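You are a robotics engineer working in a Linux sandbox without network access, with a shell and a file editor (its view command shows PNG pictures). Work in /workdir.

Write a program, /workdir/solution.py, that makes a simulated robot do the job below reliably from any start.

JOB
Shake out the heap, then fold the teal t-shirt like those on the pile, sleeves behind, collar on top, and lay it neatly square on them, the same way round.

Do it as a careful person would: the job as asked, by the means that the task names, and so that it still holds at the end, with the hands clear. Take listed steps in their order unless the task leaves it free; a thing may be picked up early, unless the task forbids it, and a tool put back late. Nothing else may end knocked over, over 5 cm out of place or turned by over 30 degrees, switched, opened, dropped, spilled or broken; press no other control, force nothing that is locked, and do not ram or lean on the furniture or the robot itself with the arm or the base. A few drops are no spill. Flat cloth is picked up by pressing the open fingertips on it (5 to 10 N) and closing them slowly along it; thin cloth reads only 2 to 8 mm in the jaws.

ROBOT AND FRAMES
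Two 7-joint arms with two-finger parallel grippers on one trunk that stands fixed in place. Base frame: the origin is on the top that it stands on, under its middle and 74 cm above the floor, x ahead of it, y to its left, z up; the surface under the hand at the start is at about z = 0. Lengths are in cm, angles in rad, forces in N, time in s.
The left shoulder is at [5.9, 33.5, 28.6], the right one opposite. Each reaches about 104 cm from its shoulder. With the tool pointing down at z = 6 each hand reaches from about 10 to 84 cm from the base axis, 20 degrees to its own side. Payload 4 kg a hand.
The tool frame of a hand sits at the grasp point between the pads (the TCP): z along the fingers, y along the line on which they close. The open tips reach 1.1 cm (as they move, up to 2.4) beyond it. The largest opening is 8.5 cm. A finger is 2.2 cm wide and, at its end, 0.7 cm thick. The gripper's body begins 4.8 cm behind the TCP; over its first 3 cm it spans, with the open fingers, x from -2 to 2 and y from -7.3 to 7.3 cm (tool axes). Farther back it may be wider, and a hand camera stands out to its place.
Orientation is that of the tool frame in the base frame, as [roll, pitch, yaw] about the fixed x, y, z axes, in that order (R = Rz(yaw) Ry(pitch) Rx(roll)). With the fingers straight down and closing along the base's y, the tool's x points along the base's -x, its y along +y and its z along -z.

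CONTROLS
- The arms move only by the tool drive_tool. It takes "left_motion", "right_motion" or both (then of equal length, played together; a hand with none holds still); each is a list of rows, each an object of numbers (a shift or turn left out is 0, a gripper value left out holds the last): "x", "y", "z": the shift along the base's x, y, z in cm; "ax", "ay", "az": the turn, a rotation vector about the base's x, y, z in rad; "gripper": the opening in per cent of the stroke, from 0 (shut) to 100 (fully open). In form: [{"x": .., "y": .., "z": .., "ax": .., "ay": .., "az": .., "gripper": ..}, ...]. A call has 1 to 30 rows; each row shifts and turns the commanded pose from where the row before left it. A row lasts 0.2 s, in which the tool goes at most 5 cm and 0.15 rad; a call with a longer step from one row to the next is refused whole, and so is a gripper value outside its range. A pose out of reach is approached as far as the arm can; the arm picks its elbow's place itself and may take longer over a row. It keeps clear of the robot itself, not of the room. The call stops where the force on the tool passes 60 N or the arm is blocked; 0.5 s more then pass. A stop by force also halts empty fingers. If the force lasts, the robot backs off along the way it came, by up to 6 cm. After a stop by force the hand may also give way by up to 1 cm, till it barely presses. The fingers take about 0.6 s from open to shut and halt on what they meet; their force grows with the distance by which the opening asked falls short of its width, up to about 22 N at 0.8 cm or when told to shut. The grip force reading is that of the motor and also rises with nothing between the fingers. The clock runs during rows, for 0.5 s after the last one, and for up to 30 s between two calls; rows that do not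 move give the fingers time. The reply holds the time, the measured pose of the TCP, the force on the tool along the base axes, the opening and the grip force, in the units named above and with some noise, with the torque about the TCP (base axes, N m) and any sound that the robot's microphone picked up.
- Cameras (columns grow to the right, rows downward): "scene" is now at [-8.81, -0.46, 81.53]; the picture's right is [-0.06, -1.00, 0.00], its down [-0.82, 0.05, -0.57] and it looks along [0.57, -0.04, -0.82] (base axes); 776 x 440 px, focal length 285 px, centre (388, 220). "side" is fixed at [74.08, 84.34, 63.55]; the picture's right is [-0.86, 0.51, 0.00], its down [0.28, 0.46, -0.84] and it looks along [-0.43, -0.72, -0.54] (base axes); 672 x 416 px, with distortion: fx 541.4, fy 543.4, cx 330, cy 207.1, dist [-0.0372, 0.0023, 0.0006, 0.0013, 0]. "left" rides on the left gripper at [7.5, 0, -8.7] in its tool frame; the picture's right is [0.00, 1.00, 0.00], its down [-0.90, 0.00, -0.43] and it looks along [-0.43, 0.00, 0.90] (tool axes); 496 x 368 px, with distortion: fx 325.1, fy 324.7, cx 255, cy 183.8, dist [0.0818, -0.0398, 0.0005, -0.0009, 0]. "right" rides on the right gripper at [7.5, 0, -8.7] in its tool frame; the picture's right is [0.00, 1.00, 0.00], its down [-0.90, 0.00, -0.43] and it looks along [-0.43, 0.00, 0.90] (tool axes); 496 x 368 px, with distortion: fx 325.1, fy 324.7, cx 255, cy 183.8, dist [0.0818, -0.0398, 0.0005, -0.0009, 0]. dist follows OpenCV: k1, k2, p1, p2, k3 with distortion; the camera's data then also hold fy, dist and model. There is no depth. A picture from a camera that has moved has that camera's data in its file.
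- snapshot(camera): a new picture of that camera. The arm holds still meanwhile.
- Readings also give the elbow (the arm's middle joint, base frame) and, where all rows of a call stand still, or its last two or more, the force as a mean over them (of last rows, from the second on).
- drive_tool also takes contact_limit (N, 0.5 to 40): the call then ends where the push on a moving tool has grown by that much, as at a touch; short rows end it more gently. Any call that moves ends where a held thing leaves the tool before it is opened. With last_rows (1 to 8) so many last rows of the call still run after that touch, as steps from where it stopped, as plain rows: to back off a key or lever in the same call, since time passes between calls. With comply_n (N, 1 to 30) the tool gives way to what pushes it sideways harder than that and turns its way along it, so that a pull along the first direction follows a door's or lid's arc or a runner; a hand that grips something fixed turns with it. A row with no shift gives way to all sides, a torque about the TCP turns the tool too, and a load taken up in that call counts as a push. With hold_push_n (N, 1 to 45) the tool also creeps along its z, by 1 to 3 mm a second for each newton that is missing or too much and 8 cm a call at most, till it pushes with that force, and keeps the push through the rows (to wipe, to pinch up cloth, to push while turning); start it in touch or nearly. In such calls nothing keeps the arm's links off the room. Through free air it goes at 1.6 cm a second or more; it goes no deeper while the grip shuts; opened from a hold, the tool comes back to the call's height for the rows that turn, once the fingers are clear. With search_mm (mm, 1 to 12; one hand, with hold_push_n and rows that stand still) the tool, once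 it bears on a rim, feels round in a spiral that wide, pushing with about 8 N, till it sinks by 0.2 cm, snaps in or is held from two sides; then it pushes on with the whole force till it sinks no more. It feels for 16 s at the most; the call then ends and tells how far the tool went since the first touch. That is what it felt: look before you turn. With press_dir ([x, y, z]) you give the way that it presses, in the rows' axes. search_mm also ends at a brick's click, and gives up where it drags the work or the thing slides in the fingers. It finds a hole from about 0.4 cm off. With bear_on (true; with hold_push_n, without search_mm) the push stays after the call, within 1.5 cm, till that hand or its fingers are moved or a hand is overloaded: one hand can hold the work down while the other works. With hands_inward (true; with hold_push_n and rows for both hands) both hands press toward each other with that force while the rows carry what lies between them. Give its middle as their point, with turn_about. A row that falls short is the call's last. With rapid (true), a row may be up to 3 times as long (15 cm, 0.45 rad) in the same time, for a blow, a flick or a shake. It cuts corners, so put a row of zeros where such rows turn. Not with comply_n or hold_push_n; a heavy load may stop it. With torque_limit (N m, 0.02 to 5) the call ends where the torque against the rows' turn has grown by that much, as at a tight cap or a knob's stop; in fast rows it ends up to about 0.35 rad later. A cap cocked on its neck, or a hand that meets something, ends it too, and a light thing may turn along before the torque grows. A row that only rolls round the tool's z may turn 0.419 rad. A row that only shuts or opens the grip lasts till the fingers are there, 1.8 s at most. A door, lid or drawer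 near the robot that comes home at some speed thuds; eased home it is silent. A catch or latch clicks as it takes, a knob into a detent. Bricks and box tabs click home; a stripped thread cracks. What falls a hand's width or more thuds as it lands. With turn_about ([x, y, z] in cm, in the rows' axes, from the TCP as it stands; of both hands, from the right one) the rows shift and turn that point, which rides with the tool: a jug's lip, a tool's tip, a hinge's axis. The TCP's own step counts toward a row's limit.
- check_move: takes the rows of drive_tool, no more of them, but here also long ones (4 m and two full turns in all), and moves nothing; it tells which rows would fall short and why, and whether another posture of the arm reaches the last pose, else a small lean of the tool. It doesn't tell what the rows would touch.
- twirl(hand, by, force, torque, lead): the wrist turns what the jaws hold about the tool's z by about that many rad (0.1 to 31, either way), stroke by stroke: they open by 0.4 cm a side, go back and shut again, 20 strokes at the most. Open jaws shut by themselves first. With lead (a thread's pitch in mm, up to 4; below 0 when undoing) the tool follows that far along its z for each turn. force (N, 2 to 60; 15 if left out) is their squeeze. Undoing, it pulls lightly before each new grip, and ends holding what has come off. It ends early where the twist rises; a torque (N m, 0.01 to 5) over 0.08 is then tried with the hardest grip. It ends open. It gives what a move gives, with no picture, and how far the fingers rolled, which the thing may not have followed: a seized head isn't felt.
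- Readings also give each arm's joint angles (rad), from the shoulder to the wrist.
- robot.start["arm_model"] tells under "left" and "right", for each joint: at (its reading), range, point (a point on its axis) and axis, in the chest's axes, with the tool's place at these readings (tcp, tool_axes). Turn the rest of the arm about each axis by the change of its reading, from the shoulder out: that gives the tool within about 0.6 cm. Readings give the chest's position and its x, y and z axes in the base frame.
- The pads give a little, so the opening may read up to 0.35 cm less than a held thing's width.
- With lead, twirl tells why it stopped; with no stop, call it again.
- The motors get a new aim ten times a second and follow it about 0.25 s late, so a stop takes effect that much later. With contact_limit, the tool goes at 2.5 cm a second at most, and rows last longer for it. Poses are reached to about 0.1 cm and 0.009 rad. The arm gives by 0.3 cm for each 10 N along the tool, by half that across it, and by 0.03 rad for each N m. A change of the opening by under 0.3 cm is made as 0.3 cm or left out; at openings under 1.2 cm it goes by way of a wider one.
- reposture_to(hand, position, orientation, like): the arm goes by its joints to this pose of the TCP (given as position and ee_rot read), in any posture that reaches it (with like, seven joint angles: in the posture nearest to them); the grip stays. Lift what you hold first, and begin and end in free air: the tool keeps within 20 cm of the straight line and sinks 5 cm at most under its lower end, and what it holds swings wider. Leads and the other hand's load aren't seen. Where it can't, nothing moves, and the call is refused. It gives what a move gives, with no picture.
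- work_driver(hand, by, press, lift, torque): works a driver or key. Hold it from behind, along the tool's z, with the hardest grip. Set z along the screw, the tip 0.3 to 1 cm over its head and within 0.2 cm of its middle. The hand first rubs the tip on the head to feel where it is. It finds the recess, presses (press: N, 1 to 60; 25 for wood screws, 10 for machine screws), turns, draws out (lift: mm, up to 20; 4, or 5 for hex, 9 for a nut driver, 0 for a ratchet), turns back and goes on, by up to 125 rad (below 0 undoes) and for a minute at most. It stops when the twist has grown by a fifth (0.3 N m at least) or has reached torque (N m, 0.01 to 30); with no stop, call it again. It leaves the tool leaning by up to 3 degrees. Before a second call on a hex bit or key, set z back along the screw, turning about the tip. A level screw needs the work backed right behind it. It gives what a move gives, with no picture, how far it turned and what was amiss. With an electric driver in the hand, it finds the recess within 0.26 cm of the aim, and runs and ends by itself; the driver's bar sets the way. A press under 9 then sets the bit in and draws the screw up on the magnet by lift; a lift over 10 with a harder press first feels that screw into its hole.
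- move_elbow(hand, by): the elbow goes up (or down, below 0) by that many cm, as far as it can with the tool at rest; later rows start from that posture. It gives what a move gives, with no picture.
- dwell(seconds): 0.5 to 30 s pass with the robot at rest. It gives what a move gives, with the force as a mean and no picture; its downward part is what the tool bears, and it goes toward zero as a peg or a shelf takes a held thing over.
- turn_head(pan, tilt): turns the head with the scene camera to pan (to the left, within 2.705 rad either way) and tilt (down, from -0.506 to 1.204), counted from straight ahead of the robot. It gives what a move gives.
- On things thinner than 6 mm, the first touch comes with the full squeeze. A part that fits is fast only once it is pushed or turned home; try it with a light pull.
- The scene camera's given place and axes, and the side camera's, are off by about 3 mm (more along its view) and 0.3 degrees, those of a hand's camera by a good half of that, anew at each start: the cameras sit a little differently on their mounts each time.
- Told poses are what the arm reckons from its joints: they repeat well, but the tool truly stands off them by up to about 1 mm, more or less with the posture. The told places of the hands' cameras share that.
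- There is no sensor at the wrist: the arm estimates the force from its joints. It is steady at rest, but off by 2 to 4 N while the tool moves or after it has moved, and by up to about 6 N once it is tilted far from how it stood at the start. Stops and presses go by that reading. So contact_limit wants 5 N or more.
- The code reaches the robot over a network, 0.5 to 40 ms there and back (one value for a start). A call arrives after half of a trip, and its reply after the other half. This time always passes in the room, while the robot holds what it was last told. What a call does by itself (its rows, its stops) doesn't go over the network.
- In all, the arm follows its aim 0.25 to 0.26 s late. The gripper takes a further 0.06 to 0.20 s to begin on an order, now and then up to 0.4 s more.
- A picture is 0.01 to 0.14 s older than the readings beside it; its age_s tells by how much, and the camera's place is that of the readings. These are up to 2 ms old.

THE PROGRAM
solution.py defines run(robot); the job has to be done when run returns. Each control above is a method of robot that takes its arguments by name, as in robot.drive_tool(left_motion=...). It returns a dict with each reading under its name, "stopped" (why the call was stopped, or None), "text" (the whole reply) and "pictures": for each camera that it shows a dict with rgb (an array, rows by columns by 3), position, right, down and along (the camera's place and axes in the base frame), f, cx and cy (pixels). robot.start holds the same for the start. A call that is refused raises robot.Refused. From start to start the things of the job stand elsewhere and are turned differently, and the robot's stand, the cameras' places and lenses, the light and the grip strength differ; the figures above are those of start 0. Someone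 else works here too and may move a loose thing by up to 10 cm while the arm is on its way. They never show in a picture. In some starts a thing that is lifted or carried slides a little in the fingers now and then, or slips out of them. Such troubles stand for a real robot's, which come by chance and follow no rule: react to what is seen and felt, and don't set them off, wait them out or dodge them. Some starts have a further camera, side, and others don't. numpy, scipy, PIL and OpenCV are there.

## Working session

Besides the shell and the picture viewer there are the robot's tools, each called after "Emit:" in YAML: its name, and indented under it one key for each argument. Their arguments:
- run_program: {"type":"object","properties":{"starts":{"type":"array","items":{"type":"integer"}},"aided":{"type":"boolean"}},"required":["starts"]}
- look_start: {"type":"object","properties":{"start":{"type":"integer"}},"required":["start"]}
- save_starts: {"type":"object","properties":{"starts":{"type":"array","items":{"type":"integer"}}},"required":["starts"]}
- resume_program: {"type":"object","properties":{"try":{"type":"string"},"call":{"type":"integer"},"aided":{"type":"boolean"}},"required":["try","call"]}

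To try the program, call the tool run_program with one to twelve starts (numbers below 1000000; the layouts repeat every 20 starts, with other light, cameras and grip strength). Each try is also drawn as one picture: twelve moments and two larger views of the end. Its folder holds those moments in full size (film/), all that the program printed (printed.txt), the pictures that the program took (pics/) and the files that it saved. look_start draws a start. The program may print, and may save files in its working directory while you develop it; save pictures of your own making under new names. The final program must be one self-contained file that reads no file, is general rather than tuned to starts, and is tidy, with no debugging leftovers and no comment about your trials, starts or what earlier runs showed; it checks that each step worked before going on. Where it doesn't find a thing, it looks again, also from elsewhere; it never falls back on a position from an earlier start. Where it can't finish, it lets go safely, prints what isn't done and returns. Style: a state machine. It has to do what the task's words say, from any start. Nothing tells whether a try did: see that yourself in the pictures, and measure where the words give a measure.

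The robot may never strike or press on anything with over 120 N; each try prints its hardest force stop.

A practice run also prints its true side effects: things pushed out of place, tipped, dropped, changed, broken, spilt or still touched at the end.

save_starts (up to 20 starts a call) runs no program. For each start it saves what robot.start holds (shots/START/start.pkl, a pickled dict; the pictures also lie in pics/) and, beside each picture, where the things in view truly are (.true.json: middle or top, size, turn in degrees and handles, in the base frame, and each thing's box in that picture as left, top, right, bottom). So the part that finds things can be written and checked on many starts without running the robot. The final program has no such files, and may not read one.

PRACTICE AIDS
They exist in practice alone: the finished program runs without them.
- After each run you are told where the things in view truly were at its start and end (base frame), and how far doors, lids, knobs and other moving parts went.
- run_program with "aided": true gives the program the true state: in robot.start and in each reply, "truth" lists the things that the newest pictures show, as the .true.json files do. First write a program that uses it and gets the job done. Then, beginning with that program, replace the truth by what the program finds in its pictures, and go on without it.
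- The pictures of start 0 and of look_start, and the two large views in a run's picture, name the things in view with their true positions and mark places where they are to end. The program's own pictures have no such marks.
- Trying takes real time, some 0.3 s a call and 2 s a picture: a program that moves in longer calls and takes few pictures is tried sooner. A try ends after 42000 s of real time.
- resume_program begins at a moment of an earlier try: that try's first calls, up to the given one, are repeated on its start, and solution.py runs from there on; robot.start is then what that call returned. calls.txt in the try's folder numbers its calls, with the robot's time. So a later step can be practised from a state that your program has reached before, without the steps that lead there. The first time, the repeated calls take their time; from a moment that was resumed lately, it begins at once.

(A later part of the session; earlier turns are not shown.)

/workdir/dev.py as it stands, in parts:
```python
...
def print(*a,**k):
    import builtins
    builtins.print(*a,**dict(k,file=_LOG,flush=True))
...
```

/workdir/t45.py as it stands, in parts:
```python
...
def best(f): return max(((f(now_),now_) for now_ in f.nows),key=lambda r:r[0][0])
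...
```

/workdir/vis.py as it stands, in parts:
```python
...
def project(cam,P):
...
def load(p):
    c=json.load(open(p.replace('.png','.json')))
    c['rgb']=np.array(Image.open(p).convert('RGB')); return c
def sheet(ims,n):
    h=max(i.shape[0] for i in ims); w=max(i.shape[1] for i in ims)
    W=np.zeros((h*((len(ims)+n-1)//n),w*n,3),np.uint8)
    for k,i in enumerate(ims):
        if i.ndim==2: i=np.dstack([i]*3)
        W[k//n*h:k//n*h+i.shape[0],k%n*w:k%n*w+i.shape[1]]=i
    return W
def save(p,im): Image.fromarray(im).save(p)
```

View /workdir/runs/025_start115/film.png

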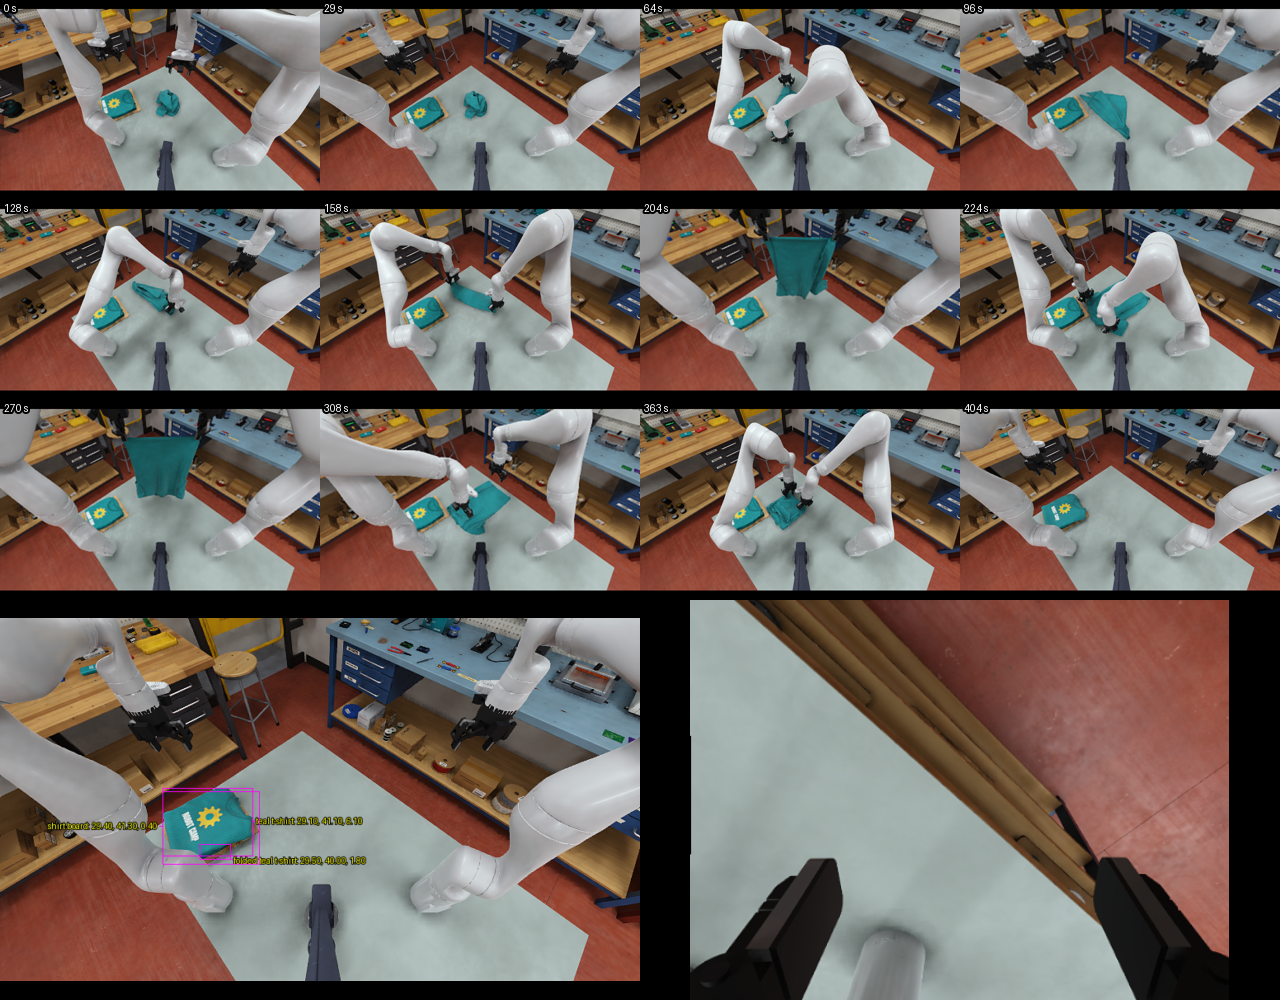

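```bash
cd /workdir && python - <<'E'
import json,glob
f=sorted(glob.glob('shots/1000/pics/*scene.true.json'))
print(json.dumps(json.load(open(f[0])))[:1500])
E
for i in 112 113 116 123; do echo $i $(stat -c '%y' runs/025_start$i/solution.py | cut -c12-19) $(stat -c '%y' runs/025_start$i/film.png | cut -c12-19) $(stat -c '%y' $(ls runs/025_start$i/pics/*.png | head -1) | cut -c12-19) $(stat -c '%y' $(ls runs/025_start$i/pics/*.png | tail -1) | cut -c12-19); done; ls runs/024_start124; tail -5 runs/024_start124/log.txt | cut -c1-400; sed -n 1,60p vis.py
```

```text
{"time_s": 0.0, "things": [{"name": "teal t-shirt", "centre": [35.9, 5.6, 3.5], "corners": [[47.5, 7.9, 0.9], [32.7, 14.3, 1.0], [23.5, 2.7, 0.4], [41.1, -3.5, 0.6]], "top_z": 12.7, "own_corners": [[30.0, 0.2, 0.2], [34.0, 6.8, 0.1], [44.1, -0.2, 0.1], [26.5, 6.4, 0.4]], "lies_open": 0.17, "neck": [46.1, 8.3, 0.2], "box": [356, 195, 410, 261]}, {"name": "folded teal t-shirt", "centre": [29.4, 42.2, 3.9], "size": [21.5, 24.4, 2.1], "yaw": -138.0, "tilt": 0, "foot_top_z": [2.9, 4.9], "box": [232, 197, 313, 267]}, {"name": "folded teal t-shirt", "centre": [29.3, 41.3, 1.8], "size": [21.5, 24.4, 2.1], "yaw": -139.0, "tilt": 0, "foot_top_z": [0.6, 3.0], "box": [258, 200, 315, 270]}, {"name": "shirt board", "centre": [28.9, 42.2, 0.4], "size": [23.0, 28.5, 0.8], "yaw": -139.0, "tilt": 0, "foot_top_z": [0.0, 0.8], "box": [262, 194, 326, 276]}]}
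112 05:14:49 00:00:00 00:00:00 00:00:00
113 05:14:18 00:00:00 00:00:00 00:00:00
116 05:14:48 00:00:00 00:00:00 00:00:00
123 05:14:52 00:00:00 00:00:00 00:00:00
calls.txt
film
film.png
log.txt
pics
printed.txt
snap_004_scene.pkl
snap_006_right.pkl
snap_008_right.pkl
snap_010_left.pkl
snap_011_scene.pkl
snap_013_scene.pkl
snap_022_right.pkl
snap_024_right.pkl
snap_026_left.pkl
snap_027_scene.pkl
snap_029_scene.pkl
snap_045_right.pkl
snap_046_left.pkl
snap_048_right.pkl
snap_049_left.pkl
snap_051_left.pkl
snap_052_scene.pkl
snap_054_scene.pkl
snap_063_scene.pkl
snap_071_left.pkl
snap_072_right.pkl
snap_074_left.pkl
snap_075_right.pkl
snap_077_left.pkl
snap_078_scene.pkl
snap_080_right.pkl
snap_082_scene.pkl
snap_088_right.pkl
snap_089_left.pkl
snap_091_right.pkl
snap_092_left.pkl
snap_094_left.pkl
snap_096_scene.pkl
snap_102_right.pkl
snap_103_left.pkl
snap_105_right.pkl
snap_106_left.pkl
snap_108_left.pkl
snap_110_scene.pkl
snap_116_left.pkl
snap_117_right.pkl
snap_119_left.pkl
snap_120_right.pkl
snap_122_left.pkl
snap_124_right.pkl
snap_126_scene.pkl
snap_138_left.pkl
snap_139_right.pkl
snap_141_left.pkl
snap_142_right.pkl
snap_144_right.pkl
snap_146_right.pkl
snap_148_scene.pkl
solution.py
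view_01_inspect.pkl
view_02_inspect.pkl
view_03_inspect.pkl
view_04_inspect.pkl
view_05_fold_first_side.pkl
view_06_fold_second_side.pkl
view_07_fold_half.pkl
view_08_stack.pkl
  pile [31.1, 39.0] collar 54.0 [21.5, 24.0] top 7.7 emblem [-0.2, 0.0]
  matches True edges [[0.6, 0.4], [0.8, 0.6], [0.9, 0.4], [0.4, 0.6]] emblem [2.7, -0.8] T {'centre': [30.8, 39.8, 6.2], 'corners': [[46.7, 41.6, 5.1], [27.6, 54.2, 7.7], [16.2, 38.0, 7.0], [33.8, 24.1, 5.3]], 'top_z': 8.4}
  147 9006s clk 232.7 drive 9 ['rapid'] l[42.0, 44.2, 30.4] w8.51 F[0.5, -1.8, 0.4] q3=0.3 q7=0.3 r[42.0, -44.0, 30.4] w8.51 F[-0.3, 0.1, 0.3] q3=-0.5 q7=0.2 
  148 snap scene [[42.8, 40.8, 5.7], [35.2, 28.6, 5.9], [31.3, 38.9, 5.9], [36.8, 36.9, 5.8]] neck [40.8, 31.9, 4.8] open 0.3 top 8.4
END survey inspect shake inspect stretch inspect smooth inspect fold_first_side fold_second_side fold_half stack check_stack
import numpy as np, cv2, pickle, json
from PIL import Image
def project(cam,P):
    P=np.asarray(P,float); d=P-np.asarray(cam['position'])
    x=d@np.asarray(cam['right']); y=d@np.asarray(cam['down']); z=d@np.asarray(cam['along'])
    ok=z>1; z=np.where(ok,z,1)
    x=x/z;y=y/z
    if cam.get('dist') is not None:
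        k1,k2,p1,p2,k3=cam['dist']; r2=x*x+y*y
        ok&=r2<1.3
        f=1+k1*r2+k2*r2**2+k3*r2**3
        x,y=x*f+2*p1*x*y+p2*(r2+2*x*x), y*f+p1*(r2+2*y*y)+2*p2*x*y
    u=cam['cx']+cam['f']*x; v=cam['cy']+cam.get('fy',cam['f'])*y
    return np.where(ok,u,-1e4),np.where(ok,v,-1e4)
def ortho(cam,x0,x1,y0,y1,s=5,z=0):
    # up = +x, left = +y
    xs=np.arange(x1,x0,-1/s); ys=np.arange(y1,y0,-1/s)
    X,Y=np.meshgrid(xs,ys,indexing='ij')
    u,v=project(cam,np.stack([X,Y,np.full_like(X,z)],-1))
    return cv2.remap(cam['rgb'],u.astype(np.float32),v.astype(np.float32),cv2.INTER_CUBIC)
def grid(im,x1,y1,s,step=10):
    im=im.copy()
    H,W=im.shape[:2]
    for x in range(int(np.floor(x1/step))*step,int(x1-H/s),-step):
        r=int((x1-x)*s); im[r,::4]=(255,255,0); cv2.putText(im,str(x),(0,r),0,0.35,(255,255,0))
    for y in range(int(np.floor(y1/step))*step,int(y1-W/s),-step):
        c=int((y1-y)*s); im[::4,c]=(255,255,0); cv2.putText(im,str(y),(c,10),0,0.35,(255,255,0))
    return im
def load(p):
    c=json.load(open(p.replace('.png','.json')))
    c['rgb']=np.array(Image.open(p).convert('RGB')); return c
def sheet(ims,n):
    h=max(i.shape[0] for i in ims); w=max(i.shape[1] for i in ims)
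    W=np.zeros((h*((len(ims)+n-1)//n),w*n,3),np.uint8)
    for k,i in enumerate(ims):
        if i.ndim==2: i=np.dstack([i]*3)
        W[k//n*h:k//n*h+i.shape[0],k%n*w:k%n*w+i.shape[1]]=i
    return W
def save(p,im): Image.fromarray(im).save(p)
```

```bash
cd /workdir && cat > me2.py <<'E'
import sys,glob,os
from vis import *
# me2.py batch starts: size of the pile (first two hand pictures) and of the stacked shirt (last two), by the same method.
# The height of the outline is the one at which the two views' outlines agree best.
ENDS=json.load(open('ends.json')); R=19; S=380
V,U=np.meshgrid(np.linspace(R,-R,S),np.linspace(R,-R,S),indexing='ij')
def mask(c,x,y,yaw,z):
    ang=np.radians(yaw+90); e=np.array([np.cos(ang),np.sin(ang)]); f=np.array([-e[1],e[0]])
    P=np.array([x,y])+V[...,None]*e+U[...,None]*f; u,v=project(c,np.concatenate([P,np.full((S,S,1),z)],-1))
    im=cv2.GaussianBlur(cv2.remap(c['rgb'],u.astype(np.float32),v.astype(np.float32),cv2.INTER_LINEAR).astype(np.float32),(0,0),1.0)+1
    r,g,b=np.moveaxis(im,-1,0); t=r/np.minimum(g,b); core=np.median(t[S//3:2*S//3,S//4:S//3+10])
    m=((t<core+0.22)&(g>14)).astype(np.uint8); m=cv2.morphologyEx(m,cv2.MORPH_OPEN,np.ones((3,3),np.uint8))
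    cs,_=cv2.findContours(m,cv2.RETR_EXTERNAL,cv2.CHAIN_APPROX_NONE); k=max(cs,key=cv2.contourArea)
    return cv2.drawContours(np.zeros_like(m),[k],0,1,-1)>0,(u>0)&(u<495)&(v>0)&(v<367)
def measure(ps,x,y,yaw,zs):
    cs=[load(p) for p in ps]; costs=[]
    for z in zs:
        (a,sa),(b,sb)=[mask(c,x,y,yaw,z) for c in cs]; costs.append(((a^b)&sa&sb).sum())
    z=zs[np.argmin(costs)]; m,_=mask(cs[0],x,y,yaw,z); pts=np.c_[U[m],V[m]].astype(np.float32)
    _,(w,h),a=cv2.minAreaRect(pts)
    if a>45: w,h,a=h,w,a-90
    if a<-45: w,h,a=h,w,a+90
    out=np.array([pts[:,1].max()-12.2,-pts[:,1].min()-12.2,pts[:,0].max()-10.75,-pts[:,0].min()-10.75])
    wm=np.median([np.ptp(U[j][m[j]]) for j in range(S) if abs(V[j,0])<9 and m[j].any()]); lm=np.median([np.ptp(V[:,j][m[:,j]]) for j in range(S) if abs(U[0,j])<8.5 and m[:,j].any()])
    return z,w,h,a,wm,lm,out
for i in sys.argv[2].split(','):
    d=f'runs/{sys.argv[1]}_start{i}'; ps=sorted(p for p in glob.glob(d+'/pics/*.png') if ('left' in p or 'right' in p) and '/000' not in p)
    p=measure(ps[:2],*ENDS[i][3:],np.arange(1,6.1,0.25)); e=measure(ps[-2:],*ENDS[i][:3],np.arange(3,9.1,0.25))
    print(i,'PILE z%.1f rect %.1f x %.1f med %.1f x %.1f'%(p[0],p[1],p[2],p[4],p[5]),'| OURS z%.1f rect %.1f x %.1f turn %.0f med %.1f x %.1f'%e[:6],'out',np.round(e[6],1))
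E
python me2.py 025 112,113,114,115,116,117,118,119,120,121,122,123
```

```text
112 PILE z4.0 rect 20.7 x 22.8 med 20.4 x 19.7 | OURS z6.5 rect 23.1 x 24.4 turn 2 med 21.5 x 23.3 out [ 0.7 -0.3  0.9  0.6]
113 PILE z3.8 rect 20.5 x 22.6 med 20.1 x 19.5 | OURS z6.0 rect 22.0 x 24.6 turn 0 med 20.6 x 23.2 out [-0.1  0.3 -0.3  0.7]
114 PILE z4.2 rect 20.6 x 22.8 med 20.2 x 19.6 | OURS z6.8 rect 22.1 x 25.0 turn 1 med 21.1 x 23.8 out [ 1.  -0.3 -0.2  0.7]
115 PILE z4.5 rect 20.6 x 22.7 med 20.1 x 19.6 | OURS z7.0 rect 23.0 x 26.1 turn 2 med 22.3 x 24.6 out [1.  0.7 0.3 1.6]
116 PILE z3.8 rect 20.6 x 22.7 med 20.2 x 19.5 | OURS z6.5 rect 22.4 x 24.1 turn 1 med 21.8 x 22.8 out [-0.1 -0.   0.6  0.2]
117 PILE z3.5 rect 20.7 x 23.1 med 20.5 x 19.9 | OURS z6.2 rect 21.7 x 25.8 turn 0 med 20.4 x 24.3 out [1.2 0.2 0.1 0. ]
118 PILE z4.0 rect 20.7 x 22.9 med 20.4 x 19.8 | OURS z7.2 rect 22.1 x 24.7 turn 2 med 20.6 x 23.9 out [-0.   0.5 -0.1  0.9]
119 PILE z4.0 rect 20.6 x 22.8 med 20.3 x 19.6 | OURS z6.2 rect 21.2 x 25.3 turn 2 med 20.5 x 23.9 out [ 0.1  0.8 -0.4  0.4]
120 PILE z3.8 rect 20.6 x 22.9 med 20.4 x 19.7 | OURS z6.2 rect 22.9 x 25.1 turn 0 med 21.8 x 23.6 out [ 1.  -0.3 -0.2  1.5]
121 PILE z4.0 rect 20.6 x 22.9 med 20.3 x 19.7 | OURS z6.5 rect 23.0 x 24.9 turn 1 med 21.7 x 23.6 out [ 0.7 -0.   0.3  1.2]
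122 PILE z3.8 rect 20.8 x 22.9 med 20.4 x 19.7 | OURS z5.5 rect 23.8 x 25.6 turn 0 med 22.4 x 24.1 out [ 1.3 -0.1  1.2  1. ]
123 PILE z3.2 rect 20.9 x 23.3 med 20.5 x 20.0 | OURS z6.0 rect 21.9 x 25.5 turn 4 med 21.2 x 24.2 out [0.7 0.3 0.5 0.9]
```

```bash
cd /workdir && python - <<'E'
import glob
from vis import *
ENDS=json.load(open('ends.json')); rows=[]
for i in ('115','122','119','113'):
    d=f'runs/025_start{i}'; ps=sorted(p for p in glob.glob(d+'/pics/*.png') if 'left' in p or 'right' in p)[-2:]
    x,y=ENDS[i][:2]
    for p in ps:
        c=load(p); u,v=project(c,[x,y,6]); h=140
        im=cv2.warpAffine(c['rgb'],np.array([[1.45,0,200-1.45*u],[0,1.45,200-1.45*v]]),(400,400),flags=cv2.INTER_CUBIC)
        im=np.clip(im*1.3,0,255).astype(np.uint8); cv2.putText(im,'s'+i+' '+p.split('/')[-1],(2,12),0,0.45,(255,255,0),1); rows.append(im)
        print(i,p.split('/')[-1],np.round(c['position'],1),np.round([u,v]))
    f=np.array(Image.open(sorted(glob.glob(d+'/film/*.png'))[-1]).convert('RGB')); r,g,b=np.moveaxis(f.astype(float),-1,0)
    m=(b<0.55*g)&(r>0.9*g)&(r<1.4*g)&(g>130); m[:int(f.shape[0]*0.4)]=0; m[:,f.shape[1]//2:]=0; m[:,:int(f.shape[1]*0.25)]=0
    t=cv2.dilate(((r<0.6*g)&(b<1.4*g)).astype(np.uint8),np.ones((5,5),np.uint8))>0; vv,uu=np.nonzero(m&t); u,v=np.median(uu),np.median(vv)
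    s=400/(f.shape[1]*0.2); rows.append(cv2.warpAffine(f,np.array([[s,0,200-s*u],[0,s,200-s*v]]),(400,400),flags=cv2.INTER_CUBIC))
save('v/a.png',sheet(rows,3))
E
```

```text
115 216_right.png [27.9 33.9 50.2] [252. 129.]
115 218_right.png [41.6 29.2 50. ] [197. 128.]
122 183_right.png [26.6 34.3 49.9] [256. 128.]
122 185_right.png [40.6 29.5 49.8] [199. 126.]
119 226_right.png [26.8 32.2 50.1] [255. 127.]
119 228_right.png [40.6 27.3 49.9] [197. 125.]
113 285_right.png [32.3 29.4 50. ] [254. 127.]
113 287_right.png [45.9 23.2 49.8] [196. 125.]
```

View /workdir/v/a.png

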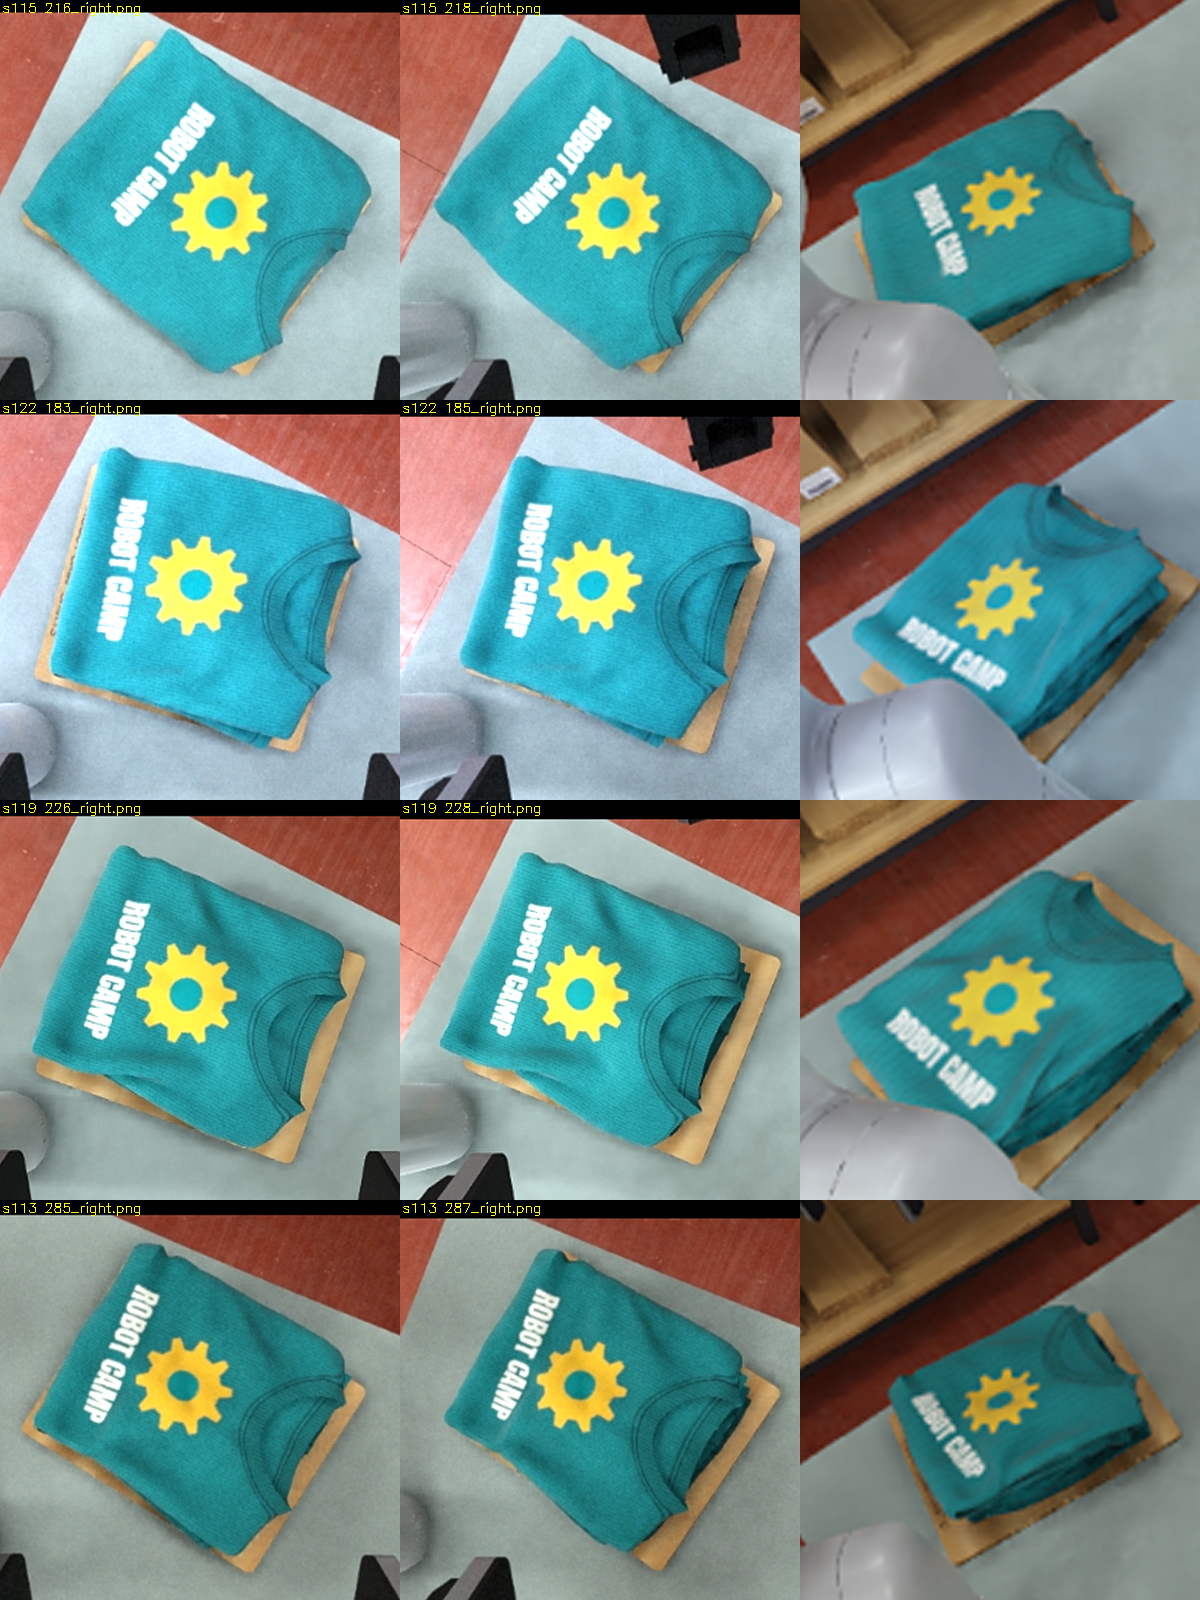

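```bash
cd /workdir && python - <<'E'
import glob
from vis import *
ENDS=json.load(open('ends.json'))
pts={'115':{'collar L':((346,234),(355,237)),'collar R':((283,345),(283,345)),'fold L':((170,31),(172,36)),'fold R':((23,210),(36,206)),'shoulder R':((220,372),(222,368))},
     '122':{'collar L':((361,158),(360,162)),'collar R':((331,279),(328,279)),'fold L':((105,49),(117,57)),'fold R':((52,272),(63,262)),'shoulder L':((348,108),(346,110)),'shoulder R':((292,335),(286,327)),'ear R':((265,347),(257,345))}}
for i,P in pts.items():
    ps=sorted(p for p in glob.glob(f'runs/025_start{i}/pics/*.png') if 'left' in p or 'right' in p)[-2:]; cs=[load(p) for p in ps]
    x,y,yaw=ENDS[i][:3]; a=np.radians(yaw+90); e=np.array([np.cos(a),np.sin(a)]); f=np.array([-e[1],e[0]])
    for name,pp in P.items():
        A=np.zeros((3,3)); b=np.zeros(3); rays=[]
        for c,p in zip(cs,pp):
            uv=np.array(project(c,[x,y,6]),float)+(np.array(p)-200)/1.45
            n=cv2.undistortPoints(uv.reshape(1,1,2),np.array([[c['f'],0,c['cx']],[0,c['fy'],c['cy']],[0,0,1.]]),np.array(c['dist'])).ravel()
            d=n[0]*np.array(c['right'])+n[1]*np.array(c['down'])+np.array(c['along']); d/=np.linalg.norm(d); M=np.eye(3)-np.outer(d,d); A+=M; b+=M@c['position']; rays.append((M,np.array(c['position'])))
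        X=np.linalg.solve(A,b); print(i,'%-11s along %.1f across %.1f z %.1f  miss %.2f'%(name,(X[:2]-[x,y])@e,(X[:2]-[x,y])@f,X[2],np.linalg.norm(rays[0][0]@(X-rays[0][1]))))
E
for i in 112 113 114 115 116 117 118 119 120 121 122 123; do echo $i $(md5sum < runs/025_start$i/solution.py | cut -c1-8) $(grep -c -i -E "left the tool|thud" runs/025_start$i/calls.txt) $(tr '\n' '|' < runs/025_start$i/printed.txt | cut -c1-200); done; grep -n "#" solution.py | grep -i -E "start [0-9]|trial|tried|run [0-9]|batch|debug|TODO"
```

```text
115 collar L    along 13.9 across 6.1 z 1.4  miss 0.00
115 collar R    along 14.6 across -7.0 z 3.1  miss 0.01
115 fold L      along -10.5 across 10.8 z 7.5  miss 0.08
115 fold R      along -12.5 across -9.8 z 7.4  miss 0.04
115 shoulder R  along 10.9 across -12.7 z 2.9  miss 0.02
122 collar L    along 13.5 across 7.7 z 5.2  miss 0.08
122 collar R    along 13.9 across -3.7 z 4.8  miss 0.09
122 fold L      along -11.8 across 10.8 z 6.3  miss 0.02
122 fold R      along -11.4 across -9.8 z 6.4  miss 0.14
122 shoulder L  along 10.9 across 11.6 z 5.9  miss 0.00
122 shoulder R  along 11.6 across -9.6 z 5.4  miss 0.37
122 ear R       along 9.4 across -11.6 z 5.9  miss 0.01
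112 363bfc3b 0 The shirt lies folded on the pile.|
113 363bfc3b 0 spread: the right hand holds no cloth|Cloth has caught on a finger.|Cloth has caught on a finger.|The shirt lies folded on the pile.|
114 363bfc3b 0 The shirt lies folded on the pile.|
115 363bfc3b 0 The shirt lies folded on the pile.|
116 363bfc3b 0 The shirt lies folded on the pile.|
117 363bfc3b 0 The shirt lies folded on the pile.|
118 363bfc3b 0 The shirt lies folded on the pile.|
119 363bfc3b 0 The shirt lies folded on the pile.|
120 363bfc3b 0 The shirt lies folded on the pile.|
121 363bfc3b 0 shake: stopped in row 9 (right hand): the held thing left the tool; the commanded pose is now the measured one|The shirt lies folded on the pile.|
122 363bfc3b 0 The shirt lies folded on the pile.|
123 363bfc3b 0 The shirt lies folded on the pile.|
```

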